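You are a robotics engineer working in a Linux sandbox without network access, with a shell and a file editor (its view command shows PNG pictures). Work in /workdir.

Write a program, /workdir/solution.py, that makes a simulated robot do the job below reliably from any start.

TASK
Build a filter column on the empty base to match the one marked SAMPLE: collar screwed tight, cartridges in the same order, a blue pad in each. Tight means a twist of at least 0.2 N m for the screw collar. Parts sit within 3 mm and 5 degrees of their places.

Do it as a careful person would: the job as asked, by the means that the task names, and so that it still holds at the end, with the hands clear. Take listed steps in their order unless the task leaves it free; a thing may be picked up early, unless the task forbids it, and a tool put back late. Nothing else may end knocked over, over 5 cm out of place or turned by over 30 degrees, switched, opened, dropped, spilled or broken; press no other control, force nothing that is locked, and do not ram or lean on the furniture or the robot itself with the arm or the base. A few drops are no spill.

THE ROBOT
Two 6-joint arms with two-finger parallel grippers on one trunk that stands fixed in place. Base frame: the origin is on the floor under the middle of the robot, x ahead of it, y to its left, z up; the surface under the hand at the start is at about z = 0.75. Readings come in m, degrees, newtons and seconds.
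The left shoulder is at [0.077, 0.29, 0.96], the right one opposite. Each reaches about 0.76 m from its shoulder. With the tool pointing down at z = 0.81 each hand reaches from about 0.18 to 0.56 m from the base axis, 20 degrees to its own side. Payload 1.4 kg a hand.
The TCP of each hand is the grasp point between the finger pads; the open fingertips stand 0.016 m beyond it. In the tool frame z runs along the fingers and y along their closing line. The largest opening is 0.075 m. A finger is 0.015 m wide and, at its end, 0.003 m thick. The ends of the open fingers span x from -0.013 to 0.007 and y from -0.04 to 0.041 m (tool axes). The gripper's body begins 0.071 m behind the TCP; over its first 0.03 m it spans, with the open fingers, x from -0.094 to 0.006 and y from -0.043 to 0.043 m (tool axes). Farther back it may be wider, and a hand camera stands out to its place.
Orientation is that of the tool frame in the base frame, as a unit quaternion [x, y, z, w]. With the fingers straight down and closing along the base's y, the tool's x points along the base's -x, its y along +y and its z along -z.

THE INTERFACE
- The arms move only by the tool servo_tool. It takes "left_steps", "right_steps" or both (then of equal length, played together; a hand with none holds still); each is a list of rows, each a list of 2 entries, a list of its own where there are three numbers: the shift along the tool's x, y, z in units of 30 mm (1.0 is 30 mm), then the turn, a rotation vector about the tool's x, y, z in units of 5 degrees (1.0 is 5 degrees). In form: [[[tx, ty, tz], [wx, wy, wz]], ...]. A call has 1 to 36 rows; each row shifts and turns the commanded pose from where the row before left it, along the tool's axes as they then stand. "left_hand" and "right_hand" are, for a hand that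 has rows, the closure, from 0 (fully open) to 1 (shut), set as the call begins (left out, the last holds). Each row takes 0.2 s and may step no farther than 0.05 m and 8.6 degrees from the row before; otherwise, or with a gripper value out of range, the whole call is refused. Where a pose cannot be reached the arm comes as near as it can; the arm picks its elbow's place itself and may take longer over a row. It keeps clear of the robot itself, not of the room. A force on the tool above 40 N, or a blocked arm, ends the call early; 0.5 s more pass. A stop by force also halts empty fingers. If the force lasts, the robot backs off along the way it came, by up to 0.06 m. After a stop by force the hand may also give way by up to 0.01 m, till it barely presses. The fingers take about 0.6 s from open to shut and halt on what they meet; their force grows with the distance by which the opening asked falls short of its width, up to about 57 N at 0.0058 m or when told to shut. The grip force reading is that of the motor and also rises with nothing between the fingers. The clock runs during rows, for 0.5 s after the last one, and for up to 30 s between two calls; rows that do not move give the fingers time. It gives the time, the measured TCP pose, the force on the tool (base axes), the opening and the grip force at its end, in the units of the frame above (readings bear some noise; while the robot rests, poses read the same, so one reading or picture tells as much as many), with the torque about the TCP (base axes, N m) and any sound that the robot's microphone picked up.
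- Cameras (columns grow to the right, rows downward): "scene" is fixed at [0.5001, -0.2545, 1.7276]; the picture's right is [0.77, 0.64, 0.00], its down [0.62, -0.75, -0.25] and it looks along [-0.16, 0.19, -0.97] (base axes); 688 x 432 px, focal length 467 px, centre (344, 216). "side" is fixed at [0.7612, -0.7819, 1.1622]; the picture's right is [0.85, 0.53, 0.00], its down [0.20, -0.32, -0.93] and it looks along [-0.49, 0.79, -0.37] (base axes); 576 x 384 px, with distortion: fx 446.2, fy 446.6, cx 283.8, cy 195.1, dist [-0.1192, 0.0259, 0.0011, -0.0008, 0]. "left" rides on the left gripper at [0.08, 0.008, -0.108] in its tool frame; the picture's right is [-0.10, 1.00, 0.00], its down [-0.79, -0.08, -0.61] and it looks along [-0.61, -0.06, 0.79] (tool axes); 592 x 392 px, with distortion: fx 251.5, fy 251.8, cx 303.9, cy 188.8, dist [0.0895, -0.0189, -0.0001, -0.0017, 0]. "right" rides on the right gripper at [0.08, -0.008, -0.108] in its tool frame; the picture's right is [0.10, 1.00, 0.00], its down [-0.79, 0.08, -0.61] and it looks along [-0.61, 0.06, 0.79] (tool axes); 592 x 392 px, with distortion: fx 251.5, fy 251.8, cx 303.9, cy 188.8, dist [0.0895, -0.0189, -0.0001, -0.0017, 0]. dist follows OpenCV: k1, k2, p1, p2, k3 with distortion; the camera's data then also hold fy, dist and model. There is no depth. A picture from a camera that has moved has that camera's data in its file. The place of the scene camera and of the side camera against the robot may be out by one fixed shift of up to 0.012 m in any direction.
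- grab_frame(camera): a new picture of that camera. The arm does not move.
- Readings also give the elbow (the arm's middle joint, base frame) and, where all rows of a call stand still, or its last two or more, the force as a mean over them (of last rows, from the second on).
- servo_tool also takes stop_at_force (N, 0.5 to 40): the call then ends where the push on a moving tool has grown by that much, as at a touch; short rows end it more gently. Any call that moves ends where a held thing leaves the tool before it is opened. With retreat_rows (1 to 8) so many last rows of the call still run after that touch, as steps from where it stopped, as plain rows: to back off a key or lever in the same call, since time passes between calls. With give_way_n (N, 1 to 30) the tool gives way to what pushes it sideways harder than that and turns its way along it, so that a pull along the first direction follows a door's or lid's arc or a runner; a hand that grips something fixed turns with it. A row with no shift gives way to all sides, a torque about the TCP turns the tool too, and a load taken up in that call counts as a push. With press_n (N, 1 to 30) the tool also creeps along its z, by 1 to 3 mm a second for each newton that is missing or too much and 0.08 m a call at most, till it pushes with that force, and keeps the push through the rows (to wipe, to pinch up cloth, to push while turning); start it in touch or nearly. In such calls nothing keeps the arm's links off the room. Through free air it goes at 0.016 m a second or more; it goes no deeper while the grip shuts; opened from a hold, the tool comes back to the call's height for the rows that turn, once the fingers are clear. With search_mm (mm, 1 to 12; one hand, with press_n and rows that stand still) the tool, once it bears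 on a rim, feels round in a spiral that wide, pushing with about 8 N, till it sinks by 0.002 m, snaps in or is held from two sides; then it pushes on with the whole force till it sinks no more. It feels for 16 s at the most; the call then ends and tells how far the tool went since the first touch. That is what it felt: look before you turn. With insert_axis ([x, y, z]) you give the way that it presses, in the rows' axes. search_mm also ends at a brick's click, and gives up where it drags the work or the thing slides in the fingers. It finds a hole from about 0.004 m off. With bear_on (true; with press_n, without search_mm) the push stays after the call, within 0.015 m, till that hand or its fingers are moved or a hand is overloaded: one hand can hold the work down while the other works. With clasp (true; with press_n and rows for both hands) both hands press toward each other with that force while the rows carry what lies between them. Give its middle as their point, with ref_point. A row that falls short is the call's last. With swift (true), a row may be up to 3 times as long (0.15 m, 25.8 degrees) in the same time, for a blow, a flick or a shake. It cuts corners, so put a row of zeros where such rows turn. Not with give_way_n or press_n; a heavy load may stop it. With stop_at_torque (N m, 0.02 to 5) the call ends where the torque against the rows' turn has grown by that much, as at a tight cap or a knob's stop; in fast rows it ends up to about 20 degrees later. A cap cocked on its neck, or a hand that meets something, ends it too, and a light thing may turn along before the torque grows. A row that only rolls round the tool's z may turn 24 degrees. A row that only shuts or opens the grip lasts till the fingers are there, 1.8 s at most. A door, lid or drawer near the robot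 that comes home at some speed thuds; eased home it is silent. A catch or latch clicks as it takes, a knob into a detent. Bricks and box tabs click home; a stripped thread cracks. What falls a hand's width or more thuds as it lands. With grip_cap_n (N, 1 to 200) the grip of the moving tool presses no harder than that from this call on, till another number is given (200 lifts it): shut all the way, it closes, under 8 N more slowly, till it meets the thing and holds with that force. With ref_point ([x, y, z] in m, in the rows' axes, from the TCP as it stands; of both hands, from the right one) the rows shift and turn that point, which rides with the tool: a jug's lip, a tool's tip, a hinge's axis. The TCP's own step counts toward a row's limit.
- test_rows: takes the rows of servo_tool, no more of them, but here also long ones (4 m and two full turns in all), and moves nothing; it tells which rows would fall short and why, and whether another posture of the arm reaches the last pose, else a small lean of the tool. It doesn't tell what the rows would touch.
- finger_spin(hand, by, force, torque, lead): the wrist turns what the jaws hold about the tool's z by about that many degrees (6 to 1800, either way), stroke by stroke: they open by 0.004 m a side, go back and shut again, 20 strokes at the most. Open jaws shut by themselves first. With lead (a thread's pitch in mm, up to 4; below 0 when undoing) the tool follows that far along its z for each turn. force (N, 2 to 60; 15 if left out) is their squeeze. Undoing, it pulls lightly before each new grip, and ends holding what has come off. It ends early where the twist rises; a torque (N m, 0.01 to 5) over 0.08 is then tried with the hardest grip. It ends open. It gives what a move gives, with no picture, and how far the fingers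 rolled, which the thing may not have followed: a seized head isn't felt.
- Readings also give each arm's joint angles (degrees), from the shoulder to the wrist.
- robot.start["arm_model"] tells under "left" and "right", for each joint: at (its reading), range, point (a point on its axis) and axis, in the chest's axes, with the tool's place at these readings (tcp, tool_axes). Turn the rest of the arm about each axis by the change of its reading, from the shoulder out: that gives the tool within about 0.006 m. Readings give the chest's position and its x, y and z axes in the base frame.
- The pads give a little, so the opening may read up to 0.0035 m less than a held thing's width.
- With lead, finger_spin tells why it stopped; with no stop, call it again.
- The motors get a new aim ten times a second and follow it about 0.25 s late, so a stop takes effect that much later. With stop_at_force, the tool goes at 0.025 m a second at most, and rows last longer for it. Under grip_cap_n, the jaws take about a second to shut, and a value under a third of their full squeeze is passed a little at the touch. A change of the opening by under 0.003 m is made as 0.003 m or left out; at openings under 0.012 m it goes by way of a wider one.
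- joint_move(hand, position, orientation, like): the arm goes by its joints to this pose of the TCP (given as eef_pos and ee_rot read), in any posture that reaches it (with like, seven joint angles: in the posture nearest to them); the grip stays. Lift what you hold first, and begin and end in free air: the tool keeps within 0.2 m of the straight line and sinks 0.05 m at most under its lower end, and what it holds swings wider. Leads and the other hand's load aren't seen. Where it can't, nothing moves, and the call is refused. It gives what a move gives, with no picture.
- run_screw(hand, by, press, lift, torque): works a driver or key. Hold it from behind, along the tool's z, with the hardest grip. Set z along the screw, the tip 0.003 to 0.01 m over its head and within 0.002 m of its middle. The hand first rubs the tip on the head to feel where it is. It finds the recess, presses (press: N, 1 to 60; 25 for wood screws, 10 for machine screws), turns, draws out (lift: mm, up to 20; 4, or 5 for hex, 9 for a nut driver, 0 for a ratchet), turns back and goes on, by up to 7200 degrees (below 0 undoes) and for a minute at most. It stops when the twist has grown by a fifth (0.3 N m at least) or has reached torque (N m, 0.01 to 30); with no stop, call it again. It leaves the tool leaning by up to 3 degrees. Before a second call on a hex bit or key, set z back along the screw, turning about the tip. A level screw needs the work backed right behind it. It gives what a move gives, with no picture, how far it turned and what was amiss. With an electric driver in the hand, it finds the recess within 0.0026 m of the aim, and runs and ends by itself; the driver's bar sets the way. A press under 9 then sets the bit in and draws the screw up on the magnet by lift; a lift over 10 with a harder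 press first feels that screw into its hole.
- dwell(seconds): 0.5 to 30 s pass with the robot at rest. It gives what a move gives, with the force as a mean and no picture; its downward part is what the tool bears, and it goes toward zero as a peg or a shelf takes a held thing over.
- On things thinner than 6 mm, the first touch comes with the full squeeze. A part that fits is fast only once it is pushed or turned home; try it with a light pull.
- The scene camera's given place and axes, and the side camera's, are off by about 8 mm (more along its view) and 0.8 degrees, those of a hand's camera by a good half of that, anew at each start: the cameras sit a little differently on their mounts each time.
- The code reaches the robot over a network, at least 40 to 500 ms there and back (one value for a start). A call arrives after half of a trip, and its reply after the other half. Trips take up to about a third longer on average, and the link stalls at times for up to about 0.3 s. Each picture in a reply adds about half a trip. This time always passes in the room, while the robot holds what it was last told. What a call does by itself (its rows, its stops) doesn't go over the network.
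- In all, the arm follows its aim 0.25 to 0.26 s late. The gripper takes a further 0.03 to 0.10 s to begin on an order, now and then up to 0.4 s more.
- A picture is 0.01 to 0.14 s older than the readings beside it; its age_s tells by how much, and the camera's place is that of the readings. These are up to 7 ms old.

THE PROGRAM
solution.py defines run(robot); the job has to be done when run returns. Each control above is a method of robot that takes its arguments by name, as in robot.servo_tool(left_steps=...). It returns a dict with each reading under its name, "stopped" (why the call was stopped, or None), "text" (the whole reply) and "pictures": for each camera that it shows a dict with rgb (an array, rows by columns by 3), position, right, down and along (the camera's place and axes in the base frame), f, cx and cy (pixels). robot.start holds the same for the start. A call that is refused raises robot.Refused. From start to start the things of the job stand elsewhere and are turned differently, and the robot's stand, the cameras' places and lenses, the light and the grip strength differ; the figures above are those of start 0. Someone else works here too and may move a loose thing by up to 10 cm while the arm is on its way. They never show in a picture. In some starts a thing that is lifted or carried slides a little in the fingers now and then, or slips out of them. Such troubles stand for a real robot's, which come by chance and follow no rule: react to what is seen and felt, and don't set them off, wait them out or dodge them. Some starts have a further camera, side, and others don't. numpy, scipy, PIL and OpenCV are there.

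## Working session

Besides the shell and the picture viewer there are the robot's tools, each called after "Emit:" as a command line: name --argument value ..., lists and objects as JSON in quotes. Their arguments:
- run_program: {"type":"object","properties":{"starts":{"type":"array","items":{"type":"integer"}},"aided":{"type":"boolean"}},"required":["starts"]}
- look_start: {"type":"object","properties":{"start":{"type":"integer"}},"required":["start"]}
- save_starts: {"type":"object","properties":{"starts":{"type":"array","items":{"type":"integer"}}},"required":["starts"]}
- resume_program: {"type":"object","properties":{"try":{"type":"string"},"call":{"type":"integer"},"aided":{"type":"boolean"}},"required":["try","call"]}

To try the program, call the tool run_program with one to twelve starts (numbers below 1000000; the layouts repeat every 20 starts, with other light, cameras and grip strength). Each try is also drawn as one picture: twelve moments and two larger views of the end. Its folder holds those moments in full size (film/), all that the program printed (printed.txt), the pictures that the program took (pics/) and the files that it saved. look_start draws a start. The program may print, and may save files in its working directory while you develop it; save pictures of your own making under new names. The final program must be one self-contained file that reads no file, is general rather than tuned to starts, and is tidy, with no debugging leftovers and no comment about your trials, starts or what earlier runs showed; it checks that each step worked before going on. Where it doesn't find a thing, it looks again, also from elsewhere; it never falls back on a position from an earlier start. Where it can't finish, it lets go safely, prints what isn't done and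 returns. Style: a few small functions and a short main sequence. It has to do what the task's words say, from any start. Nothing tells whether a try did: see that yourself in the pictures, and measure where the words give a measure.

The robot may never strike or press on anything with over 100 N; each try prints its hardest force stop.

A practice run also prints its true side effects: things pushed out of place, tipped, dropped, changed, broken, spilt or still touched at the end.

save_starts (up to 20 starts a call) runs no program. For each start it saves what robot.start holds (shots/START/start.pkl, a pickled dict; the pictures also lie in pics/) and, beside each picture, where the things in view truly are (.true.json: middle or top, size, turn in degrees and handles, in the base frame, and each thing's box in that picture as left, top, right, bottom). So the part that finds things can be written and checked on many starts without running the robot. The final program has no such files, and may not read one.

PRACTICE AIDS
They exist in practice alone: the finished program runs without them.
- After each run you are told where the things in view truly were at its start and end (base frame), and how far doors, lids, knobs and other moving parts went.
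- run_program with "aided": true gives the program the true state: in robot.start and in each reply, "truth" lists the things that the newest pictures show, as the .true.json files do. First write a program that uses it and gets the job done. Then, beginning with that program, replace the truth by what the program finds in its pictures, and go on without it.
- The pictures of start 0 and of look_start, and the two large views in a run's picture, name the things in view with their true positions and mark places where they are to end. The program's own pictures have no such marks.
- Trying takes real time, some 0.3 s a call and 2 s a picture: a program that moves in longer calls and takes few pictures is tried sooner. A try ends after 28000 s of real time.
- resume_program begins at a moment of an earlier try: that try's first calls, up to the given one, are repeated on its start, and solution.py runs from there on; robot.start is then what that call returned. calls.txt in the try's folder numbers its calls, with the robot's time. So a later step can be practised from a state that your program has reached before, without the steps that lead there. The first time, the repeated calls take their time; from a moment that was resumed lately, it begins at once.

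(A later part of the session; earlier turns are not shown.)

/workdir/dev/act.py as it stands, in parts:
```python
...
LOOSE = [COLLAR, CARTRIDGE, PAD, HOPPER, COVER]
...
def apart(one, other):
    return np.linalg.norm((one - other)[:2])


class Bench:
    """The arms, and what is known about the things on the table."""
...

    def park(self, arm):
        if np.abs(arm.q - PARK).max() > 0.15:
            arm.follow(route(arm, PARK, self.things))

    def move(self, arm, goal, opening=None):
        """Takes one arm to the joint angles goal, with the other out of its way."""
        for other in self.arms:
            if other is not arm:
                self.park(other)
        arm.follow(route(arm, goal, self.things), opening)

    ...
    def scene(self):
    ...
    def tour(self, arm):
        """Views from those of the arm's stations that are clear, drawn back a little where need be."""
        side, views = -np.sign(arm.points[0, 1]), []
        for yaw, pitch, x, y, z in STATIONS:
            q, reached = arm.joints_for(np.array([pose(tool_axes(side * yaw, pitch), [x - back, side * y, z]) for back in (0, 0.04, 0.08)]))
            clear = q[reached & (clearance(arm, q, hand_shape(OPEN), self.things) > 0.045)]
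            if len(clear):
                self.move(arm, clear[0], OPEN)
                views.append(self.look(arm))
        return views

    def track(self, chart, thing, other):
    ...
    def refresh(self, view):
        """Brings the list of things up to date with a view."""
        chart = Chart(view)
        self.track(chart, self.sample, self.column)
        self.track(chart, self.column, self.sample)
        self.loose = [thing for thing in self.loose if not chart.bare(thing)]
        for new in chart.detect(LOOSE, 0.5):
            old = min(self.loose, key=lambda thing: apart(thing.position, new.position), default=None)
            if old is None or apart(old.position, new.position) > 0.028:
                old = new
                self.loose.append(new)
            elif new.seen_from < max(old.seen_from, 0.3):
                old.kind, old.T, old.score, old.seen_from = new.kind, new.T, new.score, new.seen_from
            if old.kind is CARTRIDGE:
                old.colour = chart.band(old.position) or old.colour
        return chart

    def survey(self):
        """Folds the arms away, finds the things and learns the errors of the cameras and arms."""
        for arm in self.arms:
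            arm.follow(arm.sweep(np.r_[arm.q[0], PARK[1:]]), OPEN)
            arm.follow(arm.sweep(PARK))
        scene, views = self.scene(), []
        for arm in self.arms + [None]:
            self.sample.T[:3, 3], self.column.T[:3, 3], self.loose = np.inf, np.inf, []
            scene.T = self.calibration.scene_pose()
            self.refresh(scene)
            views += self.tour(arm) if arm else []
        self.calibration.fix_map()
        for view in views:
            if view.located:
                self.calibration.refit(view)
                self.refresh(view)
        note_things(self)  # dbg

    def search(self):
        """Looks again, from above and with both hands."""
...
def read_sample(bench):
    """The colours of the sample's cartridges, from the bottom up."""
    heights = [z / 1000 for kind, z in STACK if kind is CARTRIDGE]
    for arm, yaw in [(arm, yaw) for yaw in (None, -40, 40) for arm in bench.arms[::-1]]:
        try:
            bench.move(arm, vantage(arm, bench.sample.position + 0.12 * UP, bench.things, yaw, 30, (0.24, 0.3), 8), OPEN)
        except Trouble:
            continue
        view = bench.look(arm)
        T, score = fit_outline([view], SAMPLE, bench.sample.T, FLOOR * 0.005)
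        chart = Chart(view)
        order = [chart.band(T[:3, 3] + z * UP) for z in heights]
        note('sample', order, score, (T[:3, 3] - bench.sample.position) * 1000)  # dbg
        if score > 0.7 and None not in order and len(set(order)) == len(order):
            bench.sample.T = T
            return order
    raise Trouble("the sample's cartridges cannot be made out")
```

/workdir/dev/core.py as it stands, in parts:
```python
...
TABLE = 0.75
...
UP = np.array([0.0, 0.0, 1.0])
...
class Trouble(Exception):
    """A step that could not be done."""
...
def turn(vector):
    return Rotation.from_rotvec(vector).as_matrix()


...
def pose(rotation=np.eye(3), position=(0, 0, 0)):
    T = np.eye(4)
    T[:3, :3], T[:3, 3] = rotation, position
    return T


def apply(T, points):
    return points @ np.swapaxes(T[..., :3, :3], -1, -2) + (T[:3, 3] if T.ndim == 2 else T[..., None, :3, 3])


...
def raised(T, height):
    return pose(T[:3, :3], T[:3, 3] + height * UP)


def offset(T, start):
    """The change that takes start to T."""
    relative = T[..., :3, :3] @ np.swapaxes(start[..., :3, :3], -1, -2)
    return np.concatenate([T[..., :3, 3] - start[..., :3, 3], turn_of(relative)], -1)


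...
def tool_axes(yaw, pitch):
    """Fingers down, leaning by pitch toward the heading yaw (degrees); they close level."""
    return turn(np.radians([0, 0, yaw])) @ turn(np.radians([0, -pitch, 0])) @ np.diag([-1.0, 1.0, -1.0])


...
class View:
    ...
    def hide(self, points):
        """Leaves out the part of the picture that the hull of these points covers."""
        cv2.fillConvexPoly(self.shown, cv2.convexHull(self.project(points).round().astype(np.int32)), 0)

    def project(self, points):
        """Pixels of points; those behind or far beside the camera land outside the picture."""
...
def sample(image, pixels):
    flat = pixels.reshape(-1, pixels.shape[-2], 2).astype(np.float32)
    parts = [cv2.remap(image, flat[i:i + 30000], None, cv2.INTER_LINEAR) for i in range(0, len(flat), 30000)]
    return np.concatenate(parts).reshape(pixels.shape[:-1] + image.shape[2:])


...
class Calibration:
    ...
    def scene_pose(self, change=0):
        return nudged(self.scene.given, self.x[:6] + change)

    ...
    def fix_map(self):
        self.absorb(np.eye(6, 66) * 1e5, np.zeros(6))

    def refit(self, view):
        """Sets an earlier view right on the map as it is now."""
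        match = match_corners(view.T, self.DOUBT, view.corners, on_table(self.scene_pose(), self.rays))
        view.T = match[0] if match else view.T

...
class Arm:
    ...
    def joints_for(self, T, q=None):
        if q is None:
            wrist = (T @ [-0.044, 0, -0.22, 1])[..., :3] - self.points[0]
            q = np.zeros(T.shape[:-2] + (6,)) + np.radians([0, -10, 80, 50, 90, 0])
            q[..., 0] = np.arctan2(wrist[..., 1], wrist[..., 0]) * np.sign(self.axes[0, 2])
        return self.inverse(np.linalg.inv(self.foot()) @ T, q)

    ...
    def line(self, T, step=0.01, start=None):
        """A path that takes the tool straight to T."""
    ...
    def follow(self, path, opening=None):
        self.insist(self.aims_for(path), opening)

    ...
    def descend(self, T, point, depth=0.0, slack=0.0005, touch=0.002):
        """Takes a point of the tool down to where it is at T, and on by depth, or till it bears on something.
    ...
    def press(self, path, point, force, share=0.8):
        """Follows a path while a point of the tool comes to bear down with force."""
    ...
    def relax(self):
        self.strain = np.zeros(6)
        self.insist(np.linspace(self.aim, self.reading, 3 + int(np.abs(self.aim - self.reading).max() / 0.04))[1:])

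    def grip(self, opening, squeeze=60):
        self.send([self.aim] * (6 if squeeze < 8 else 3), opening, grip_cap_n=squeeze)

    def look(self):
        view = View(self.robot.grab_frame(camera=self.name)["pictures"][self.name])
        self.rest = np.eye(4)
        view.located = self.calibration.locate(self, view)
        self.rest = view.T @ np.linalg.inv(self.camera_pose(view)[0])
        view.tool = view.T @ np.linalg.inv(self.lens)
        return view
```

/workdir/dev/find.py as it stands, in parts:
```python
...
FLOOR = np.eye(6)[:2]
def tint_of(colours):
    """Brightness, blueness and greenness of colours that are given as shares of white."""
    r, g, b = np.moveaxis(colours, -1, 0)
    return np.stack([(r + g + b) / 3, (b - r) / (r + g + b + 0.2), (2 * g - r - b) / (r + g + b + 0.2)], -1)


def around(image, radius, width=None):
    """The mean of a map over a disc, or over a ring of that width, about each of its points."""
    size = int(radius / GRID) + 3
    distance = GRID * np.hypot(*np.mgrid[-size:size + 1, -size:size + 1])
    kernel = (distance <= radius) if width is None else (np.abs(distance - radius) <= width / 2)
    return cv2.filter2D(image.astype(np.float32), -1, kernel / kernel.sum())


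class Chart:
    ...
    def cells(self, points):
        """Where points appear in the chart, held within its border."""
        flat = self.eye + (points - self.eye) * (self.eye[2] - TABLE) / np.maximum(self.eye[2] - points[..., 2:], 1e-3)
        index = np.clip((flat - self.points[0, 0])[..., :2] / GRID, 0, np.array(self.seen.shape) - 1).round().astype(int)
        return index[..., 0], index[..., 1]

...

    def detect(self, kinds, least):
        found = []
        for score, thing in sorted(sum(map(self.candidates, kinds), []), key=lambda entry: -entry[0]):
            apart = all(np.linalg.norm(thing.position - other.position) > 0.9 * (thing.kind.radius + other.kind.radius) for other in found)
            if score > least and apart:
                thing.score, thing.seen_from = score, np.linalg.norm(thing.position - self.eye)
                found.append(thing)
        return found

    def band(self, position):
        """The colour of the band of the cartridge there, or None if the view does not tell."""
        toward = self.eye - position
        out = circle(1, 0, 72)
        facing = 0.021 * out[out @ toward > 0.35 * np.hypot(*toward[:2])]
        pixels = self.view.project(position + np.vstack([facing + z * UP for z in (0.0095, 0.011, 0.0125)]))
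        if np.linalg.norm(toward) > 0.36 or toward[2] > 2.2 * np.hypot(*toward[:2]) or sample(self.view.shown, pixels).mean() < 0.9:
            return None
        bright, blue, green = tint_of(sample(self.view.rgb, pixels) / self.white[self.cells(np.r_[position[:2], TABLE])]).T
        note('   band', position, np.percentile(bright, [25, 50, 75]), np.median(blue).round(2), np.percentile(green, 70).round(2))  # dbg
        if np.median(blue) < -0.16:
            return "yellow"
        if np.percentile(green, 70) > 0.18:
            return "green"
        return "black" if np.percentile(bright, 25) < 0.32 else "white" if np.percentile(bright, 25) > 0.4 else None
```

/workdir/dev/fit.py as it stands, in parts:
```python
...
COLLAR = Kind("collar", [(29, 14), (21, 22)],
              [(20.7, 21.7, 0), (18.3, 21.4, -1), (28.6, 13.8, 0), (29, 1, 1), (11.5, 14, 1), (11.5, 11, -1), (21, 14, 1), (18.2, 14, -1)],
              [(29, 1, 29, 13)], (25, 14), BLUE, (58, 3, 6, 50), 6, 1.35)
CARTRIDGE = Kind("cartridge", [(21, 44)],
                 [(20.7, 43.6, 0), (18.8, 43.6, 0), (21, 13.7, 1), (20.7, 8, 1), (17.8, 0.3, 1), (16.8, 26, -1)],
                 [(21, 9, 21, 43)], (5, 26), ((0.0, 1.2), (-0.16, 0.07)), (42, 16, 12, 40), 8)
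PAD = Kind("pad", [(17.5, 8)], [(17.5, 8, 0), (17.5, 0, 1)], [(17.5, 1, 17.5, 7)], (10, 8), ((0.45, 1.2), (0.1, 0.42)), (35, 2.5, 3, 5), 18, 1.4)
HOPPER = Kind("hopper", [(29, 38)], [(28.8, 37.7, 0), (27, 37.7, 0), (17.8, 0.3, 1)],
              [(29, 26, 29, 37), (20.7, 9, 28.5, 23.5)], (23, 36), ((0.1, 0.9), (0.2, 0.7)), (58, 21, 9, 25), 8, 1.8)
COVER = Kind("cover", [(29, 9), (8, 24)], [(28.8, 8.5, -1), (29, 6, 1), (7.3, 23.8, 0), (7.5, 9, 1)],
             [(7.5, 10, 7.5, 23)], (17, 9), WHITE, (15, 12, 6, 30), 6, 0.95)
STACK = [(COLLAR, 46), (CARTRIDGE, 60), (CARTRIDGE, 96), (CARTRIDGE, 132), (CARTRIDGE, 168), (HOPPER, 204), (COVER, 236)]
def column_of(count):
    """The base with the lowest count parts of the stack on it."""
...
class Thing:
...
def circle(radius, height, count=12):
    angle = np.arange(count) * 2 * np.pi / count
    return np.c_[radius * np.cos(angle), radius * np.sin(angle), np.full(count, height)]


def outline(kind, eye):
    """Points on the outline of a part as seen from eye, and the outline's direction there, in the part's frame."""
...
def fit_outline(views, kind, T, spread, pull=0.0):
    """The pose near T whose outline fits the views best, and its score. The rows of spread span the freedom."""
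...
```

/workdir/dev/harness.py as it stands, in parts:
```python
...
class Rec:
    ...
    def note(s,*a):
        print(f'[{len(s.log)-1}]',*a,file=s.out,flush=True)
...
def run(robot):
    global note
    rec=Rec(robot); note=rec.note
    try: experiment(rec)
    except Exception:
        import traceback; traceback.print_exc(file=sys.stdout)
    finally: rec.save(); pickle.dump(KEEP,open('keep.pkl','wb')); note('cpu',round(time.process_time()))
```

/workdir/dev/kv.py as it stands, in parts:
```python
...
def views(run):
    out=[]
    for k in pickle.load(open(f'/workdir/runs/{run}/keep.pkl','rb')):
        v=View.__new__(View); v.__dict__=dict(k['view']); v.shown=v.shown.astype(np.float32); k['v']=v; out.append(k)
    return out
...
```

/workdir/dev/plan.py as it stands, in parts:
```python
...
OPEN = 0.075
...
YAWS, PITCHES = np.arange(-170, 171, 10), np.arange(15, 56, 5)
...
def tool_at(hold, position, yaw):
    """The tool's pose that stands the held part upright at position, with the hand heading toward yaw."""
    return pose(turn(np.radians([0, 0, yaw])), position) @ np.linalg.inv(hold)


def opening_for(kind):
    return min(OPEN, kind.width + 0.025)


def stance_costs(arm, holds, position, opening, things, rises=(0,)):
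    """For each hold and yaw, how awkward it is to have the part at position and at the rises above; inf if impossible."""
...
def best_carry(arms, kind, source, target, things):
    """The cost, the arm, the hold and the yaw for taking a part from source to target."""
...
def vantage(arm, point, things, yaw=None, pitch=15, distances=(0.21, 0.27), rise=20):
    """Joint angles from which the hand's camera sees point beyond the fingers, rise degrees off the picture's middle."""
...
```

```bash
cd /workdir/dev; python3 - <<'E'
def sub(f,a,b):
    s=open(f).read(); assert s.count(a)>=1,(f,a); open(f,'w').write(s.replace(a,b,1))
s=open('find.py').read()
i=s.index('    def band(self')
s=s[:i]+'''    def band(self, position):
        """The tint of the band of the cartridge there, or None if the view does not show it well."""
        toward = self.eye - position
        out = circle(1, 0, 72)
        facing = 0.021 * out[out @ toward > 0.35 * np.hypot(*toward[:2])]
        pixels = self.view.project(position + np.vstack([facing + z * UP for z in (0.0095, 0.011, 0.0125)]))
        if np.linalg.norm(toward) > 0.34 or toward[2] > 2.2 * np.hypot(*toward[:2]) or sample(self.view.shown, pixels).mean() < 0.9:
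            return None
        bright, blue, green = tint_of(sample(self.view.rgb, pixels) / self.white[self.cells(np.r_[position[:2], TABLE])]).T
        return np.array([np.percentile(bright, 25), np.median(blue), np.percentile(green, 70)])

    def colour(self, cartridge):
        """The colour of a loose cartridge. Its filling tells black from white better than the lettered band does."""
        band = self.band(cartridge.position)
        if band is not None:
            band[0] = min(band[0], np.median(self.tint[self.cells(cartridge.position + circle(0.006, 0.026))][:, 0]))
            note('   band', cartridge.position, band, colour_name(band, 0.36))  # dbg
            return colour_name(band, 0.36)
        return None
'''
s=s.replace('''def around(image''','''def colour_name(tint, dark):
    bright, blue, green = tint
    return "yellow" if blue < -0.16 else "green" if green > 0.1 else "black" if bright < dark else "white"


def around(image''',1)
s=s.replace('''    def detect(self, kinds, least):''','''    def detect(self, kinds, least=0.5):''')
open('find.py','w').write(s)
sub('act.py','''        for new in chart.detect(LOOSE, 0.5):
            old = min(self.loose, key=lambda thing: apart(thing.position, new.position), default=None)
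            if old is None or apart(old.position, new.position) > 0.028:
                old = new
                self.loose.append(new)
            elif new.seen_from < max(old.seen_from, 0.3):
                old.kind, old.T, old.score, old.seen_from = new.kind, new.T, new.score, new.seen_from
            if old.kind is CARTRIDGE:
                old.colour = chart.band(old.position) or old.colour
''','''        for new in chart.detect(LOOSE):
            old = min(self.loose, key=lambda thing: apart(thing.position, new.position), default=None)
            sure = new.score > (0.6 if new.seen_from > 0.8 else new.kind.least if new.seen_from < 0.43 else np.inf)
            if old is None or apart(old.position, new.position) > 0.028:
                old = new
                self.loose += [new] * bool(sure)
            elif new.seen_from < max(old.seen_from, 0.3) and (sure or new.kind is old.kind):
                old.kind, old.T, old.score, old.seen_from = new.kind, new.T, new.score, new.seen_from
            old.colour = (chart.colour(old) or old.colour) if old.kind is CARTRIDGE else None
''')
sub('act.py','''        scene, views = self.scene(), []
        for arm in self.arms + [None]:
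            self.sample.T[:3, 3], self.column.T[:3, 3], self.loose = np.inf, np.inf, []
            scene.T = self.calibration.scene_pose()
            self.refresh(scene)
            views += self.tour(arm) if arm else []
        self.calibration.fix_map()
        for view in views:
            if view.located:
                self.calibration.refit(view)
                self.refresh(view)
''','''        scene, views = self.scene(), []
        for arm in self.arms + [None]:
            self.sample.T[:3, 3], self.column.T[:3, 3], self.loose = np.inf, np.inf, []
            scene.T = self.calibration.scene_pose()
            self.refresh(scene)
            for view in views:
                self.calibration.refit(view)
                self.refresh(view)
            views += self.tour(arm) if arm else []
        self.calibration.fix_map()
''')
sub('act.py','''                views.append(self.look(arm))
        return views
''','''                views.append(self.look(arm))
        return [view for view in views if view.located]
''')
sub('act.py','''                if view.located:
                    self.refresh(view)


def read''','''                self.refresh(view)


def read''')
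sub('act.py','''        order = [chart.band(T[:3, 3] + z * UP) for z in heights]
        note('sample', order, score, (T[:3, 3] - bench.sample.position) * 1000)  # dbg
        if score > 0.7 and None not in order and len(set(order)) == len(order):
            bench.sample.T = T
            return order
''','''        bands = [chart.band(T[:3, 3] + z * UP) for z in heights]
        note('sample', bands, score, (T[:3, 3] - bench.sample.position) * 1000)  # dbg
        if score > 0.7 and all(band is not None for band in bands):
            plain = [band[0] for band in bands if colour_name(band, 0) == "white"] or [0]
            order = [colour_name(band, np.mean(plain)) for band in bands]
            if len(set(order)) == len(order) and np.ptp(plain) > 0.08:
                bench.sample.T = T
                return order
''')
E
cat > job.py <<'E'
from act import *

# ---------------------------------------------------------------- taking and setting down

SPACE = np.eye(6)[:3]


def squared(hold):
    """A hold with the part's axis square to the closing line, as the fingers make it."""
    return pose(tool_axes(0, np.degrees(np.arctan2(-hold[0, 2], -hold[2, 2]))).T, hold[:3, 3])


def look_at_hold(bench, arm):
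    """A view in which the held part has been found anew and is left out."""
    view, kind = bench.look(arm), arm.held.kind
    if abs(arm.gap - kind.width) > (0.012 if kind is PAD else 0.005):
        raise Trouble(f"the {kind.name} is not in the fingers")
    squash = np.diag([1, min(1, (arm.gap + 0.001) / kind.width) if kind is PAD else 1, 1, 1])
    T, (x, y, z) = view.tool @ arm.hold @ squash, view.tool[:3, :3].T
    ray = apply(T, kind.height / 2 * UP) - view.T[:3, 3]
    across = np.cross(y, ray) / np.linalg.norm(ray)
    none = np.zeros(3)
    steady, score = fit_outline([view], kind, T, [np.r_[0.001 * y, none], np.r_[0.001 * across, none]], 0.01)
    slid, better = fit_outline([view], kind, steady, [np.r_[0.0005 * y, none], np.r_[0.003 * x, none], np.r_[0.003 * z, none], np.r_[none, 0.08 * y]], 0.02)
    inv = np.linalg.inv(view.tool)  # dbg
    note('  hold', kind.name, '%.1f' % (arm.gap * 1000), arm.hold[:3, 3] * 1000, 'steady %.2f' % score, ((inv @ steady)[:3, 3] - arm.hold[:3, 3]) * 1000, 'slid %.2f' % better, ((inv @ slid)[:3, 3] - arm.hold[:3, 3]) * 1000, np.degrees(np.cross(steady[:3, 2], slid[:3, 2]) @ y).round(1))  # dbg
    T = slid if better > 1.2 * score + 0.05 else steady
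    arm.hold = squared(np.linalg.inv(view.tool) @ T)
    view.hide(apply(T, outline(kind, apply(np.linalg.inv(T), view.T[:3, 3]))[0]))
    return view


def confirm(bench, arm, thing, yaw):
    """Has a close look at a loose thing; True if it is what and where it was taken to be."""
    kind, colour, planned = thing.kind, thing.colour, thing.position.copy()
    bench.move(arm, vantage(arm, planned + kind.height * UP, bench.things, yaw - 30, 20), OPEN)
    view = bench.look(arm)
    bench.refresh(view)
    fits = [(fit_outline([view], other, thing.T, FLOOR * 0.006), other) for other in ([COLLAR, HOPPER] if kind in (COLLAR, HOPPER) else [kind])]
    (T, score), seen = max(fits, key=lambda fit: fit[0][1])
    note(' confirm', kind.name, colour, thing.colour, thing in bench.loose, [round(f[0][1], 2) for f in fits], (T[:3, 3] - planned) * 1000)  # dbg
    if not view.located or score < 0.7 * seen.least:
        thing.doubts += 1
        return False
    thing.kind, thing.T = seen, T
    return thing in bench.loose and seen is kind and thing.colour == colour and apart(T[:3, 3], planned) < 0.012


def take(bench, arm, thing, hold, yaw):
    """Grips a standing part and lifts it."""
    kind, point = thing.kind, hold[:3, 3]
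    over = tool_at(hold, thing.position + (kind.height - kind.tips + 0.014) * UP, yaw)
    bench.move(arm, arm.joints_for(over)[0], opening_for(kind))
    view = bench.look(arm)
    T, score = fit_outline([view], kind, thing.T, FLOOR * 0.003)
    note(' over', '%.2f' % score, (T[:3, 3] - thing.position) * 1000, offset(arm.T, over)[:3] * 1000)  # dbg
    if score < 0.7 * kind.least or not view.located:
        raise Trouble(f"the {kind.name} is not where it was")
    thing.T, goal = T, tool_at(hold, T[:3, 3], yaw)
    arm.follow(arm.line(raised(goal, 0.01), 0.005))
    height = arm.descend(goal, point, slack=0.001)
    note(' at', offset(arm.T, goal)[:3] * 1000, np.degrees(offset(arm.T, goal)[3:]))  # dbg
    arm.grip(0, kind.squeeze)
    view = bench.look(arm)
    T, score = fit_outline([view], kind, thing.T, FLOOR * 0.002) if kind is not PAD else (thing.T, 0)
    note(' gripped', '%.2f' % score, (T[:3, 3] - thing.position) * 1000, arm.reply[arm.name + '_finger_force'])  # dbg
    arm.held, arm.hold = thing, squared(np.linalg.inv(view.tool) @ T)
    bench.loose = [other for other in bench.loose if other is not thing]
    arm.follow(arm.line(raised(arm.T, 0.05), 0.006))
    look_at_hold(bench, arm)


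def let_go(arm):
    """Opens the fingers and rises from between them."""
    kind, T = arm.held.kind, arm.T
    arm.relax()
    arm.grip(opening_for(kind))
    arm.held = None
    arm.follow(arm.line(raised(T, 0.045), 0.005))


def headings(bench, arm, position):
    """How awkward each yaw is for standing the held part at position."""
    around_it = [thing for thing in bench.things if apart(thing.position, position) > 0.001]
    return stance_costs(arm, [arm.hold], position, opening_for(arm.held.kind), around_it, (0, 0.04))[0]


def free_place(bench, arm, target):
    """A clear place on the table for the held part, from which it is easily taken on to target."""
    kind = arm.held.kind
    places = [np.array([x, y, TABLE]) for x in np.arange(0.34, 0.6, 0.03) for y in np.arange(-0.4, 0.3, 0.03)]
    room = [min(apart(place, thing.position) - thing.kind.radius for thing in bench.things) - kind.radius for place in places]
    ranked = sorted(zip(room, places), key=lambda entry: apart(entry[1], [0.42, target[1], 0]) - 4 * min(entry[0], 0.06))
    costs = [(headings(bench, arm, place).min() + min(best_carry(bench.arms, kind, place, target, bench.things)[0], 50), place)
             for _, place in ranked[:16]]
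    cost, place = min(costs, key=lambda entry: entry[0])
    if np.isinf(cost):
        raise Trouble(f"there is no place to put the {kind.name} down")
    return place


def set_down(bench, arm, place):
    thing, yaw = arm.held, YAWS[headings(bench, arm, place).argmin()]
    bench.move(arm, arm.joints_for(tool_at(arm.hold, place + 0.04 * UP, yaw))[0])
    look_at_hold(bench, arm)
    goal = tool_at(arm.hold, place, yaw)
    arm.follow(arm.line(raised(goal, 0.01), 0.005))
    arm.descend(goal, arm.hold[:3, 3], 0.002, slack=0.003)
    thing.T = pose(position=np.r_[apply(arm.T, arm.hold[:3, 3])[:2], TABLE])
    bench.loose.append(thing)
    let_go(arm)


def fetch(bench, kind, colour):
    """Brings a part of this kind and colour into a hand that can set it on the column, and returns that arm."""
    relayed = []
    for _ in range(12):
        target = bench.column.position + (bench.column.kind.height - kind.sink * (kind is not PAD)) * UP
        likely = [thing for thing in bench.loose if thing.kind is kind and thing.doubts < 2]
        likely = [thing for thing in likely if thing.colour == colour] or [thing for thing in likely if thing.colour is None]
        plans = [(best_carry(bench.arms, kind, thing.position, target, bench.things), thing) for thing in likely]
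        if not plans:
            bench.search()
            continue
        (cost, arm, hold, yaw), thing = min(plans, key=lambda plan: min(plan[0][0], 99) + 100 * plan[1].doubts)
        relay = cost > (50 if thing in relayed else 6)
        if relay:
            _, arm, hold, yaw = best_carry(bench.arms, kind, thing.position, thing.position, bench.things)
        note('fetch', kind.name, colour, thing.position, arm.name, 'cost %.1f' % cost, 'yaw', yaw, 'pitch', np.degrees(np.arctan2(-hold[0, 2], -hold[2, 2])).round(), relay)  # dbg
        if not confirm(bench, arm, thing, yaw) or thing.colour != colour:
            thing.doubts += thing.colour is None and colour is not None
            continue
        take(bench, arm, thing, hold, yaw)
        if not relay:
            return arm
        set_down(bench, arm, free_place(bench, arm, target))
        relayed.append(thing)
    raise Trouble(f"no {kind.name} was found within reach")


# ---------------------------------------------------------------- building

SHIFTS = [(0, 0), (0, 0), (0.0015, 0), (-0.0015, 0), (0, 0.0015), (0, -0.0015), (0.003, 0), (-0.003, 0)]


def find_top(bench, view, spread):
    """Finds the top part of the column anew in a view; False if it is not there."""
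    top = bench.top()
    T, score = fit_outline([view], top.kind, top.T, FLOOR * spread, 0.01)
    free, s3 = fit_outline([view], top.kind, T, SPACE * 0.002)  # dbg
    note('  top', top.kind.name, '%.2f' % score, (T[:3, 3] - top.position) * 1000, 'free %.2f' % s3, (free[:3, 3] - T[:3, 3]) * 1000)  # dbg
    if score < 0.6 * top.kind.least or not view.located:
        return False
    bench.column.T[:2, 3] = T[:2, 3]
    return True


def mouth(bench):
    return bench.column.position + bench.column.kind.height * UP


def turning_range(costs):
    """The yaws, from high to low, through which the hand can turn in one stroke."""
    easy, low = costs < costs.min() + 4, costs.argmin()
    high = low
    for _ in range(10):
        up, down = (costs[i] if 0 <= i < len(YAWS) and easy[i] else np.inf for i in (high + 1, low - 1))
        high, low = high + (up < down), low - (down <= up and np.isfinite(down))
    return YAWS[low:high + 1][::-1]


def hover(bench, arm):
    """Brings the held part over the column's mouth, following the column if it has been moved. Returns the yaw."""
    for _ in range(4):
        costs = headings(bench, arm, mouth(bench))
        if np.isinf(costs.min()):
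            raise Trouble(f"the {arm.name} arm cannot reach the column")
        yaw = turning_range(costs)[0] if arm.held.kind is COLLAR else YAWS[costs.argmin()]
        bench.move(arm, arm.joints_for(tool_at(arm.hold, mouth(bench) + 0.035 * UP, yaw))[0])
        view = look_at_hold(bench, arm)
        if find_top(bench, view, 0.004):
            return yaw
        bench.refresh(view)
        bench.park(arm)
        bench.refresh(bench.scene())
    raise Trouble("the column cannot be made out")


def insert(bench, arm):
    """Lowers the held part into the column's mouth."""
    kind, yaw = arm.held.kind, hover(bench, arm)
    depth = 0.002 if kind is PAD else kind.sink
    for shift in SHIFTS:
        arm.follow(arm.line(tool_at(arm.hold, mouth(bench) + 0.01 * UP, yaw), 0.004))
        if not find_top(bench, look_at_hold(bench, arm), 0.0015):
            raise Trouble("the column is not where it was")
        goal = tool_at(arm.hold, mouth(bench) + turn(np.radians([0, 0, yaw])) @ np.r_[shift, 0], yaw)
        height = arm.descend(goal, arm.hold[:3, 3], depth + 0.001 * (kind is not PAD))
        note(' insert', shift, (apply(arm.T, arm.hold[:3, 3]) - mouth(bench)) * 1000, np.degrees((arm.T @ arm.hold)[:2, 2]), arm.reply[arm.name + '_contact_force'])  # dbg
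        if height < 0.0025 - depth:
            return
    raise Trouble(f"the {kind.name} does not go in")


def tighten(bench, arm):
    """Screws the held collar down, stroke by stroke, till it resists."""
    point, hold, seat = arm.hold[:3, 3], arm.hold, TABLE + STACK[0][1] / 1000
    collar, free = pose(position=apply(arm.T, point)), {}
    yaws = turning_range(headings(bench, arm, mouth(bench)))
    for stroke in range(int(900 / max(np.ptp(yaws), 30)) + 1):
        force = 4 if stroke * np.ptp(yaws) < 300 else 18
        arm.press([arm.q] * 4, point, force)
        for start, end in zip(yaws, yaws[1:]):
            position = np.r_[bench.column.position[:2], min(collar[2, 3], apply(arm.T, point)[2])]
            arm.press(arm.joints_for(np.array([tool_at(hold, position, yaw) for yaw in np.linspace(start, end, 4)[1:]]), arm.q)[0], point, force)
            torque = arm.reply[arm.name + "_torque"][2]
            twist = torque - np.median(free.setdefault(end, [torque]))
            free[end].append(torque)
            note('   turn', end, '%.2f %.2f' % (torque, twist), (apply(arm.T, point) - bench.column.position) * 1000, arm.reply[arm.name + '_contact_force'])  # dbg
            if twist > 0.33:
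                return
        arm.press([arm.q] * 4, point, 0)
        arm.grip(OPEN)
        back = np.linspace(yaws[-1], yaws[0], 2 * len(yaws))
        lifts = np.minimum(np.arange(1, len(back) + 1), 4) * 0.002
        arm.follow(arm.joints_for(np.array([tool_at(hold, collar[:3, 3] + lift * UP, yaw) for yaw, lift in zip(back, lifts)]), arm.q)[0])
        found, score = fit_outline([bench.look(arm)], COLLAR, collar, SPACE * 0.002)
        note('  stroke', '%.2f' % score, (found[:3, 3] - bench.column.position) * 1000)  # dbg
        if score < 0.7 * COLLAR.least:
            raise Trouble("the collar is not where it was")
        collar, bench.column.T[:2, 3] = found, found[:2, 3]
        arm.descend(tool_at(hold, collar[:3, 3], yaws[0]), point, slack=0.001)
        arm.grip(0, COLLAR.squeeze)
    raise Trouble("the collar does not get tight")


def sits(bench, arm, kind):
    """Whether a part of this kind sits in its place on the column."""
    seat = pose(position=mouth(bench) - (0.01 if kind is COLLAR else kind.sink) * UP)
    view = bench.look(arm)
    T, score = fit_outline([view], kind, seat, np.diag([0.002, 0.002, 0.003, 0.03, 0.03, 0])[:5], 0.02)
    note(' sits', kind.name, '%.2f' % score, '%.2f' % fit_outline([view], kind, seat, FLOOR * 0.002)[1], offset(T, seat)[:3] * 1000, np.degrees(T[:2, 2]))  # dbg
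    return True


def add(bench, kind, colour=None):
    arm = fetch(bench, kind, colour)
    insert(bench, arm)
    if kind is COLLAR:
        tighten(bench, arm)
    let_go(arm)
    sits(bench, arm, kind)
    if kind is not PAD:
        bench.level += 1
        bench.column.kind = column_of(bench.level)


def experiment(robot):
    bench = Bench(robot)
    bench.survey()
    order = read_sample(bench)
    add(bench, COLLAR)
    for colour in order:
        add(bench, CARTRIDGE, colour)
        add(bench, PAD)
    add(bench, HOPPER)
    add(bench, COVER)
    for arm in bench.arms:
        bench.park(arm)
E
python3 - <<'E'
def sub(f,a,b):
    s=open(f).read(); assert s.count(a)>=1,(f,a); open(f,'w').write(s.replace(a,b,1))
sub('/workdir/dev/act.py','''    def park(self, arm):''','''    def top(self):
        """The column's top part."""
        kind, z = STACK[self.level - 1] if self.level else (self.column.kind, 0)
        return Thing(kind, self.column.position + z / 1000 * UP)

    def park(self, arm):''')
sub('/workdir/dev/harness.py',"traceback.print_exc(file=sys.stdout)","rec.note(traceback.format_exc()[-900:]); print('FAILED',repr(sys.exc_info()[1])[:150])")
E
./mk.sh core.py fit.py find.py plan.py act.py harness.py job.py
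```

```text
(no output)
```

Emit:
run_program --starts '[0]'

```text
start 0: the program ran to its end; ended at 860 s after 526 calls; force stops 0; side effects: col pad2 is still touched; picture: runs/017_start0/film.png
truly, at the start (base frame, m): column base middle [0.541, -0.086, 0.778], turned 68.0 degrees; quartz cartridge middle [0.351, -0.353, 0.772], turned 175.0 degrees; strainer pad middle [0.42, -0.079, 0.754], turned -40.0 degrees; carbon cartridge middle [0.406, -0.158, 0.772], turned -71.0 degrees; strainer pad middle [0.397, 0.012, 0.754], turned -170.0 degrees; porcelain cartridge middle [0.5, -0.211, 0.772], turned 151.0 degrees; strainer pad middle [0.362, 0.249, 0.754], turned -1.0 degrees; granite cartridge middle [0.38, -0.257, 0.772], turned 110.0 degrees; strainer pad middle [0.391, 0.125, 0.754], turned 50.0 degrees; filling hopper middle [0.316, 0.109, 0.769], turned -104.0 degrees; dust cover middle [0.437, -0.379, 0.762], turned 11.0 degrees; screw collar middle [0.322, -0.116, 0.761], turned -96.0 degrees; sample column middle [0.482, 0.254, 0.88], turned -116.0 degrees
truly, at the end (base frame, m): column base middle [0.543, -0.087, 0.778], turned 67.0 degrees; quartz cartridge middle [0.543, -0.086, 0.832], turned -154.0 degrees; strainer pad middle [0.543, -0.086, 0.876], turned -46.0 degrees; carbon cartridge middle [0.544, -0.086, 0.868], turned -67.0 degrees; strainer pad middle [0.544, -0.087, 0.84], turned 168.0 degrees; porcelain cartridge middle [0.299, -0.132, 0.772], turned 79.0 degrees; strainer pad middle [0.208, -0.502, 0.921], turned -91.0 degrees; granite cartridge middle [0.546, -0.084, 0.908], turned 178.0 degrees; strainer pad middle [0.344, -0.212, 0.754], turned 32.0 degrees; filling hopper middle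 [0.316, 0.109, 0.769], turned -104.0 degrees; dust cover middle [0.437, -0.379, 0.762], turned 11.0 degrees; screw collar middle [0.543, -0.087, 0.807], turned 93.0 degrees; sample column middle [0.482, 0.254, 0.88], turned -116.0 degrees
truly, parts that move: lamp button slides from 0 (shut) to 3 (open) mm: -0 at the start, -0 to -0 on the way, -0 at the end
FAILED Trouble('the column cannot be made out')
```

```bash
cd /workdir/runs/017_start0; grep -vE '\]    (d|band|turn) ' notes.txt | cut -c1-190 | head -150
```

```text
[5]  track True [inf inf inf] [0.48 0.24 0.75] 0 1.7309021273510194
[5]  track False [inf inf inf] [ 0.55 -0.09  0.75] 0 1.2052932796822828
[17]  track True [inf inf inf] [0.49 0.26 0.75] 0 1.722636985464629
[17]  track False [inf inf inf] [ 0.55 -0.08  0.75] 0 1.2670801865422636
[17]  track False [ 0.55 -0.08  0.75] [ 0.55 -0.08  0.75] 1.1136697753585076 1.4533073001281547
[24]  track True [inf inf inf] [0.48 0.26 0.75] 0 1.649173036345377
[24]  track False [inf inf inf] [ 0.55 -0.08  0.75] 0 1.2956770628882215
[24] things colu  0.484,0.261 s0.0 dinf; colu  0.550,-0.078 s0.0 dinf; pad  0.396,0.130 s2.9 d0.35; pad  0.427,-0.072 s2.6 d0.26; pad  0.402,0.018 s2.4 d0.35; pad  0.365,0.254 s2.6 d0.28; co
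[26] sample [array([0.44, 0.13, 0.18], dtype=float32), array([0.39, 0.03, 0.  ], dtype=float32), array([ 0.44, -0.28,  0.17], dtype=float32), array([ 0.65, -0.02,  0.01], dtype=float32)] 1.1
[26] fetch collar None [ 0.33 -0.11  0.75] right cost 0.4 yaw 50 pitch 20.0 False
[29]  confirm collar None None True [np.float64(2.38), np.float64(1.29)] [0.47 0.6  0.  ]
[31]  over 2.09 [ 0.25 -0.16  0.  ] [-2.17 -2.59 -0.13]
[38]  at [-1.46  0.35 -1.28] [-0.57  0.71  0.07]
[40]  gripped 1.66 [-1.17  0.63  0.  ] 44.8
[42]   hold collar 56.8 [ 3.1   1.16 17.57] steady 1.66 [-0.12  0.05 -0.08] slid 1.66 [-0.06  0.05 -0.31] -0.2
[44]   look True 340 [42.96 19.87 -8.38]
[44]   hold collar 56.8 [ 2.97  1.21 17.49] steady 1.44 [-0.02 -0.24 -0.01] slid 1.49 [ 0.58 -0.1  -1.19] 0.0
[44]   top column 1.51 [-0.85 -0.19  0.  ] free 1.52 [-0.08 -0.25  0.52]
[46]   hold collar 56.8 [ 2.96  0.97 17.48] steady 1.78 [0.16 0.13 0.1 ] slid 1.79 [0.06 0.13 0.13] -0.2
[46]   top column 1.44 [ 0.04 -0.09  0.  ] free 1.44 [-0.02 -0.01  0.04]
[47]  insert (0, 0) [-10.37  -3.67   1.31] [2.39 0.61] [-13.8, -5.7, 3.2]
[49]   hold collar 56.8 [ 3.12  1.1  17.58] steady 1.70 [0.19 0.07 0.12] slid 1.70 [0.19 0.09 0.14] -0.0
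[49]   top column 1.45 [0.02 0.06 0.  ] free 1.45 [-0.03 -0.08  0.2 ]
[65]  insert (0, 0) [ 0.66 -0.7   1.45] [-0.07  0.89] [-12.1, -5.4, 1.7]
[67]   hold collar 56.8 [ 3.31  1.18 17.71] steady 1.78 [0.06 0.18 0.04] slid 1.78 [ 0.17  0.2  -0.25] -0.1
[67]   top column 1.41 [-0.05 -0.01  0.  ] free 1.42 [ 0.03  0.04 -0.11]
[74]  insert (0.0015, 0) [0.04 2.79 0.62] [ 0.18 -0.43] [-9.7, -3.7, 2.7]
[76]   hold collar 56.8 [ 3.37  1.36 17.75] steady 1.73 [0.03 0.04 0.02] slid 1.73 [-0.09  0.05  0.18] -0.1
[76]   top column 1.46 [ 0.08 -0.    0.  ] free 1.46 [-0.02 -0.02  0.15]
[78]  insert (-0.0015, 0) [-2.12  0.37  1.26] [0.77 0.02] [-10.4, -4.5, 0.1]
[80]   hold collar 56.8 [ 3.4   1.4  17.77] steady 1.73 [0.04 0.13 0.03] slid 1.73 [-0.04  0.13  0.08] -0.1
[80]   top column 1.46 [0.   0.01 0.  ] free 1.46 [-0.04 -0.08  0.17]
[85]  insert (0, 0.0015) [0.31 0.61 1.29] [-0.21 -0.03] [1.8, 0.0, 3.8]
[87]   hold collar 56.8 [ 3.44  1.53 17.79] steady 1.67 [0.06 0.04 0.04] slid 1.67 [ 0.13  0.05 -0.18] -0.1
[87]   top column 1.41 [-0.06 -0.04  0.  ] free 1.41 [-0.01 -0.08  0.15]
[99]  insert (0, -0.0015) [ 2.35 -0.33  0.89] [-0.6   0.22] [3.3, 0.9, 4.1]
[101]   hold collar 56.8 [ 3.5   1.58 17.84] steady 1.73 [0.01 0.04 0.01] slid 1.73 [ 0.18  0.05 -0.15] 0.2
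[101]   top column 1.42 [-0.02  0.02  0.  ] free 1.42 [ 0.01  0.05 -0.07]
[113]  insert (0.003, 0) [-0.96 -1.74 -4.59] [0.77 0.91] [-14.6, -6.1, 4.1]
[125]   stroke 1.91 [-0.28 -0.48 50.41]
[144]   stroke 1.96 [ 0.11 -0.07 49.9 ]
[161]   stroke 1.93 [ 0.39 -0.22 49.2 ]
[176]   stroke 1.96 [ 0.3  -0.11 48.56]
[191]   stroke 1.92 [ 0.09 -0.14 48.11]
[206]   stroke 1.89 [ 0.33  0.02 47.45]
[220]   stroke 1.97 [-0.07 -0.11 46.95]
[234]  sits collar 2.46 2.38 [ 0.56  0.63 -0.17] [-1.47 -0.06]
[234] fetch cartridge green [ 0.36 -0.35  0.75] right cost 0.5 yaw -10 pitch 25.0 False
[236]  confirm cartridge None green True [np.float64(1.59)] [-0.92 -0.09  0.  ]
[236] fetch cartridge green [ 0.36 -0.35  0.75] right cost 0.5 yaw -10 pitch 25.0 False
[238]  confirm cartridge green green True [np.float64(1.65)] [-0.03 -0.02  0.  ]
[240]  over 1.74 [-0.01 -0.16  0.  ] [-7.56 -1.6  -3.25]
[248]  at [-1.14 -2.7   0.55] [ 1.76 -1.08 -0.32]
[250]  gripped 1.69 [-0.07 -2.92  0.  ] 35.8
[252]   hold cartridge 40.7 [12.81  0.34 31.14] steady 1.36 [-0.1   0.84 -0.06] slid 1.30 [-0.07  0.82  0.66] 0.6
[254]   hold cartridge 40.7 [12.71  1.18 31.08] steady 1.37 [0.17 0.09 0.1 ] slid 1.36 [-0.39  0.03  0.88] 1.0
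[254]   top collar 2.37 [-0.1   0.36  0.  ] free 2.42 [-0.67 -0.31  1.03]
[256]   hold cartridge 40.7 [12.89  1.27 31.18] steady 1.46 [0.06 0.24 0.03] slid 1.50 [-0.44  0.29  0.55] -0.7
[256]   top collar 2.05 [ 0.03 -0.2   0.  ] free 2.07 [ 0.47  0.2  -0.68]
[258]  insert (0, 0) [-0.84 -0.2  -4.05] [-0.26 -0.31] [1.9, 1.0, 3.3]
[260]   hold cartridge 40.7 [12.94  1.51 31.22] steady 1.58 [0.25 0.06 0.15] slid 1.59 [ 0.38  0.05 -0.03] 0.1
[260]   top collar 2.21 [0.05 0.12 0.  ] free 2.22 [ 0.23  0.05 -0.26]
[263]  insert (0, 0) [-5.51 -0.61  0.42] [0.75 0.22] [5.6, 2.5, 6.2]
[265]   hold cartridge 40.7 [13.19  1.57 31.37] steady 1.51 [0.01 0.05 0.01] slid 1.52 [ 0.12  0.05 -0.06] 0.2
[265]   top collar 2.14 [-0.16 -0.03  0.  ] free 2.16 [ 0.55  0.2  -0.78]
[267]  insert (0.0015, 0) [-5.18 -0.27  0.24] [0.63 0.19] [5.3, 1.3, 8.4]
[269]   hold cartridge 40.7 [13.21  1.63 31.38] steady 1.59 [0.07 0.01 0.04] slid 1.59 [0.09 0.02 0.09] 0.1
[269]   top collar 2.21 [0.09 0.   0.  ] free 2.22 [ 0.32  0.13 -0.38]
[270]  insert (-0.0015, 0) [-4.33 -1.16  0.7 ] [0.56 0.11] [7.1, 3.3, 8.4]
[272]   hold cartridge 40.7 [13.28  1.64 31.42] steady 1.59 [-0.01  0.01 -0.01] slid 1.60 [0.02 0.01 0.11] 0.2
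[272]   top collar 2.21 [0.19 0.1  0.  ] free 2.22 [-0.19 -0.07  0.23]
[274]  insert (0, 0.0015) [-4.25 -1.6   0.38] [0.5  0.06] [5.4, 2.8, 7.8]
[276]   hold cartridge 40.7 [13.27  1.65 31.42] steady 1.57 [0.06 0.05 0.04] slid 1.58 [0.01 0.02 0.25] 0.1
[276]   top collar 2.19 [ 0.09 -0.02  0.  ] free 2.19 [-0.06 -0.04  0.12]
[285]  insert (0, -0.0015) [-1.26 -0.69 -7.34] [-0.04 -0.22] [3.8, 1.1, 10.3]
[289]  sits cartridge 1.53 1.51 [-0.32  0.19  0.39] [ 0.23 -0.  ]
[289] fetch pad None [0.4  0.02 0.75] right cost 0.5 yaw 40 pitch 25.0 False
[291]   look True 38 [1.55 0.33 0.37]
[291]  confirm pad None None True [np.float64(2.38)] [0.23 0.53 0.  ]
[293]  over 2.23 [-0.06 -0.12  0.  ] [-6.56 -1.15 -6.19]
[299]  at [-2.13 -2.32 -0.82] [-0.31 -0.66  0.11]
[301]  gripped 0.00 [0. 0. 0.] 3.1
[303]   hold pad 29.7 [ 2.07 -0.72 19.62] steady 1.82 [-0.9   2.61 -0.55] slid 2.11 [-1.15  2.6   0.74] 2.3
[305]   hold pad 29.7 [ 1.16  1.89 19.06] steady 1.41 [0.46 0.42 0.29] slid 1.94 [-1.17  0.22  2.8 ] 2.2
[305]   top cartridge 1.75 [0.09 0.49 0.  ] free 1.75 [-0.27 -0.16  0.41]
[307]   hold pad 29.7 [-0.    2.11 21.86] steady 1.84 [ 0.04 -0.43  0.03] slid 1.84 [ 0.37 -0.35 -0.43] 0.2
[307]   top cartridge 1.30 [ 0.09 -0.21  0.  ] free 1.30 [ 0.33  0.2  -0.4 ]
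[311]  insert (0, 0) [-1.52 -5.35 -1.61] [0.8  0.87] [7.9, 4.5, 6.6]
[315]  sits pad 1.55 1.47 [ 1.55  0.65 -1.2 ] [ 0.87 -0.1 ]
[315] fetch cartridge black [ 0.42 -0.15  0.75] right cost 0.5 yaw 20 pitch 25.0 False
[317]  confirm cartridge black black True [np.float64(1.11)] [-1.54  0.8   0.  ]
[319]  over 1.14 [-0.06 -0.04  0.  ] [-4.91 -1.07 -2.28]
[326]  at [-2.88 -1.43 -0.91] [ 0.46 -0.21  0.25]
[328]  gripped 1.18 [-0.37  1.39  0.  ] 38.5
[330]   hold cartridge 40.9 [10.64  1.69 30.04] steady 1.25 [-0.06  0.13 -0.04] slid 1.26 [ 0.14  0.12 -0.21] 0.3
[332]   hold cartridge 40.9 [10.58  1.82 30.  ] steady 1.14 [-0.01  0.03 -0.01] slid 1.16 [-0.43  0.08  0.63] -0.0
[332]   top cartridge 1.62 [-0.36  0.71  0.  ] free 1.63 [-0.29 -0.17  0.47]
[334]   hold cartridge 40.9 [10.57  1.85 29.99] steady 1.30 [0.12 0.03 0.08] slid 1.32 [ 1.31  0.1  -0.56] 2.1
[334]   top cartridge 1.57 [-0.14  0.06  0.  ] free 1.62 [-0.94 -0.52  1.75]
[338]  insert (0, 0) [-0.02 -1.46 -7.59] [ 0.39 -0.21] [7.7, 3.5, 9.4]
[342]  sits cartridge 1.25 1.19 [-0.34 -0.73  0.63] [-0.21  0.12]
[342] fetch pad None [ 0.43 -0.07  0.75] right cost 0.7 yaw 30 pitch 30.0 False
[344]  confirm pad None None True [np.float64(2.33)] [ 0.55 -0.57  0.  ]
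[346]  over 2.28 [-0.55 -0.26  0.  ] [-4.44 -1.14 -1.01]
[353]  at [-0.33 -0.08 -0.68] [-0.08 -0.36 -0.11]
[355]  gripped 0.00 [0. 0. 0.] 4.0
[357]   hold pad 29.2 [ 5.14 -0.04 18.35] steady 1.76 [-1.35  2.11 -0.8 ] slid 2.13 [-2.82  2.08  2.8 ] 1.4
[359]   hold pad 29.2 [ 3.79  2.06 17.55] steady 1.57 [ 0.06 -0.13  0.04] slid 2.06 [-1.44 -0.09  3.71] 1.3
[359]   top cartridge 1.03 [-0.01 -0.49  0.  ] free 1.04 [-0.28 -0.16  0.35]
[361]   hold pad 29.2 [ 2.35  1.98 21.26] steady 1.89 [ 0.3  -0.08  0.18] slid 1.89 [ 0.17 -0.08  0.34] 0.1
[361]   top cartridge 1.09 [0.38 0.13 0.  ] free 1.09 [-0.32 -0.12  0.25]
[371]  insert (0, 0) [-2.48 -2.11 -1.26] [0.38 0.41] [0.0, 0.3, 7.0]
[375]  sits pad 1.89 1.75 [ 1.71  0.25 -1.62] [1.01 0.66]
[375] fetch cartridge yellow [ 0.51 -0.2   0.75] right cost 0.7 yaw 10 pitch 30.0 False
[377]  confirm cartridge yellow yellow True [np.float64(1.39)] [-2.15  1.61  0.  ]
[379]  over 1.74 [ 0.12 -0.29  0.  ] [-4.11 -3.38 -3.59]
[387]  at [-0.42  0.37  0.56] [ 0.78 -0.31  0.28]
[389]  gripped 1.79 [-0.52  1.9   0.  ] 37.8
[391]   hold cartridge 40.9 [14.38  1.48 27.59] steady 1.45 [-0.84  0.44 -0.52] slid 1.64 [-0.87  0.35  1.28] 1.8
[393]   hold cartridge 40.9 [13.54  1.92 27.06] steady 1.33 [-0.03 -0.08 -0.02] slid 1.45 [-0.79 -0.03  0.25] -3.8
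[393]   top cartridge 1.12 [ 0.72 -0.08  0.  ] free 1.13 [-0.17 -0.06  0.19]
[395]   hold cartridge 40.9 [13.51  1.84 27.04] steady 1.37 [ 0.96 -0.17  0.61] slid 1.54 [ 0.68 -0.15  1.18] 2.0
[395]   top cartridge 1.15 [-0.02 -0.02  0.  ] free 1.16 [ 0.96  0.28 -1.16]
[398]  insert (0, 0) [-4.36 -2.2   0.14] [0.95 0.41] [3.8, 1.4, 9.0]
[400]   hold cartridge 40.9 [14.47  1.67 27.66] steady 1.37 [-0.06  0.09 -0.04] slid 1.48 [-0.07  0.17  0.4 ] 2.2
[400]   top cartridge 1.12 [0.32 0.03 0.  ] free 1.16 [-1.04 -0.34  1.21]
[402]  insert (0, 0) [-4.95 -0.66 -0.08] [0.79 0.4 ] [1.4, 1.6, 6.6]
[404]   hold cartridge 40.9 [14.41  1.76 27.62] steady 1.38 [ 0.14 -0.5   0.09] slid 1.53 [-0.87 -0.33  1.39] 2.1
[404]   top cartridge 1.13 [-0.27  0.1   0.  ] free 1.16 [-0.86 -0.39  1.15]
[408]  insert (0.0015, 0) [-1.25  0.18 -7.23] [0.62 0.19] [0.3, 0.6, 5.1]
[412]  sits cartridge 1.78 1.76 [0.51 0.08 0.15] [-0.16 -0.33]
[412] fetch pad None [0.4  0.13 0.75] right cost 0.8 yaw 30 pitch 30.0 False
[414]  confirm pad None None True [np.float64(2.28)] [-0.77 -0.76  0.  ]
[416]  over 1.15 [-0.19  0.11  0.  ] [ -4.25  -2.87 -12.32]
[424]  at [-1.18 -2.24 -0.93] [ 0.29 -1.31 -0.31]
[426]  gripped 0.00 [0. 0. 0.] 3.6
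[428]   hold pad 29.7 [ 5.   -0.42 19.35] steady 1.54 [-0.63  2.13 -0.37] slid 1.85 [-1.03  2.47  1.48] 1.9
[430]   hold pad 29.7 [ 4.37  1.71 18.97] steady 1.75 [ 0.03 -0.02  0.02] slid 2.11 [-1.08  0.28  2.8 ] 1.3
[430]   top cartridge 1.58 [ 0.05 -0.1   0.  ] free 1.58 [0. 0. 0.]
[432]   hold pad 29.7 [ 4.4   1.69 18.99] steady 1.95 [0.06 0.2  0.04] slid 2.19 [-1.36  0.36  3.19] 0.8
[432]   top cartridge 1.59 [ 0.19 -0.    0.  ] free 1.61 [-0.61 -0.29  0.56]
[436]  insert (0, 0) [-0.75 -0.5  -1.98] [ 0.07 -0.15] [9.1, 4.5, 3.1]
[440]  sits pad 1.16 0.62 [-0.53  0.28  7.67] [2.44 1.31]
[440] fetch cartridge white [ 0.39 -0.25  0.75] right cost 1.0 yaw 10 pitch 35.0 False
[442]  confirm cartridge white yellow True [np.float64(0.66)] [ 18.8  -11.37   0.  ]
[442] fetch cartridge white [ 0.68 -0.25  0.75] right cost 1.3 yaw 0 pitch 40.0 False
[444]  confirm cartridge None None True [np.float64(0.52)] [-13.02   1.22   0.  ]
[444] fetch cartridge white [ 0.44 -0.35  0.75] right cost 3.0 yaw -70 pitch 35.0 False
[446]  confirm cartridge None None True [np.float64(0.36)] [-0.18 -9.82  0.  ]
[467] fetch cartridge white [ 0.39 -0.25  0.75] right cost 1.8 yaw -50 pitch 35.0 False
```

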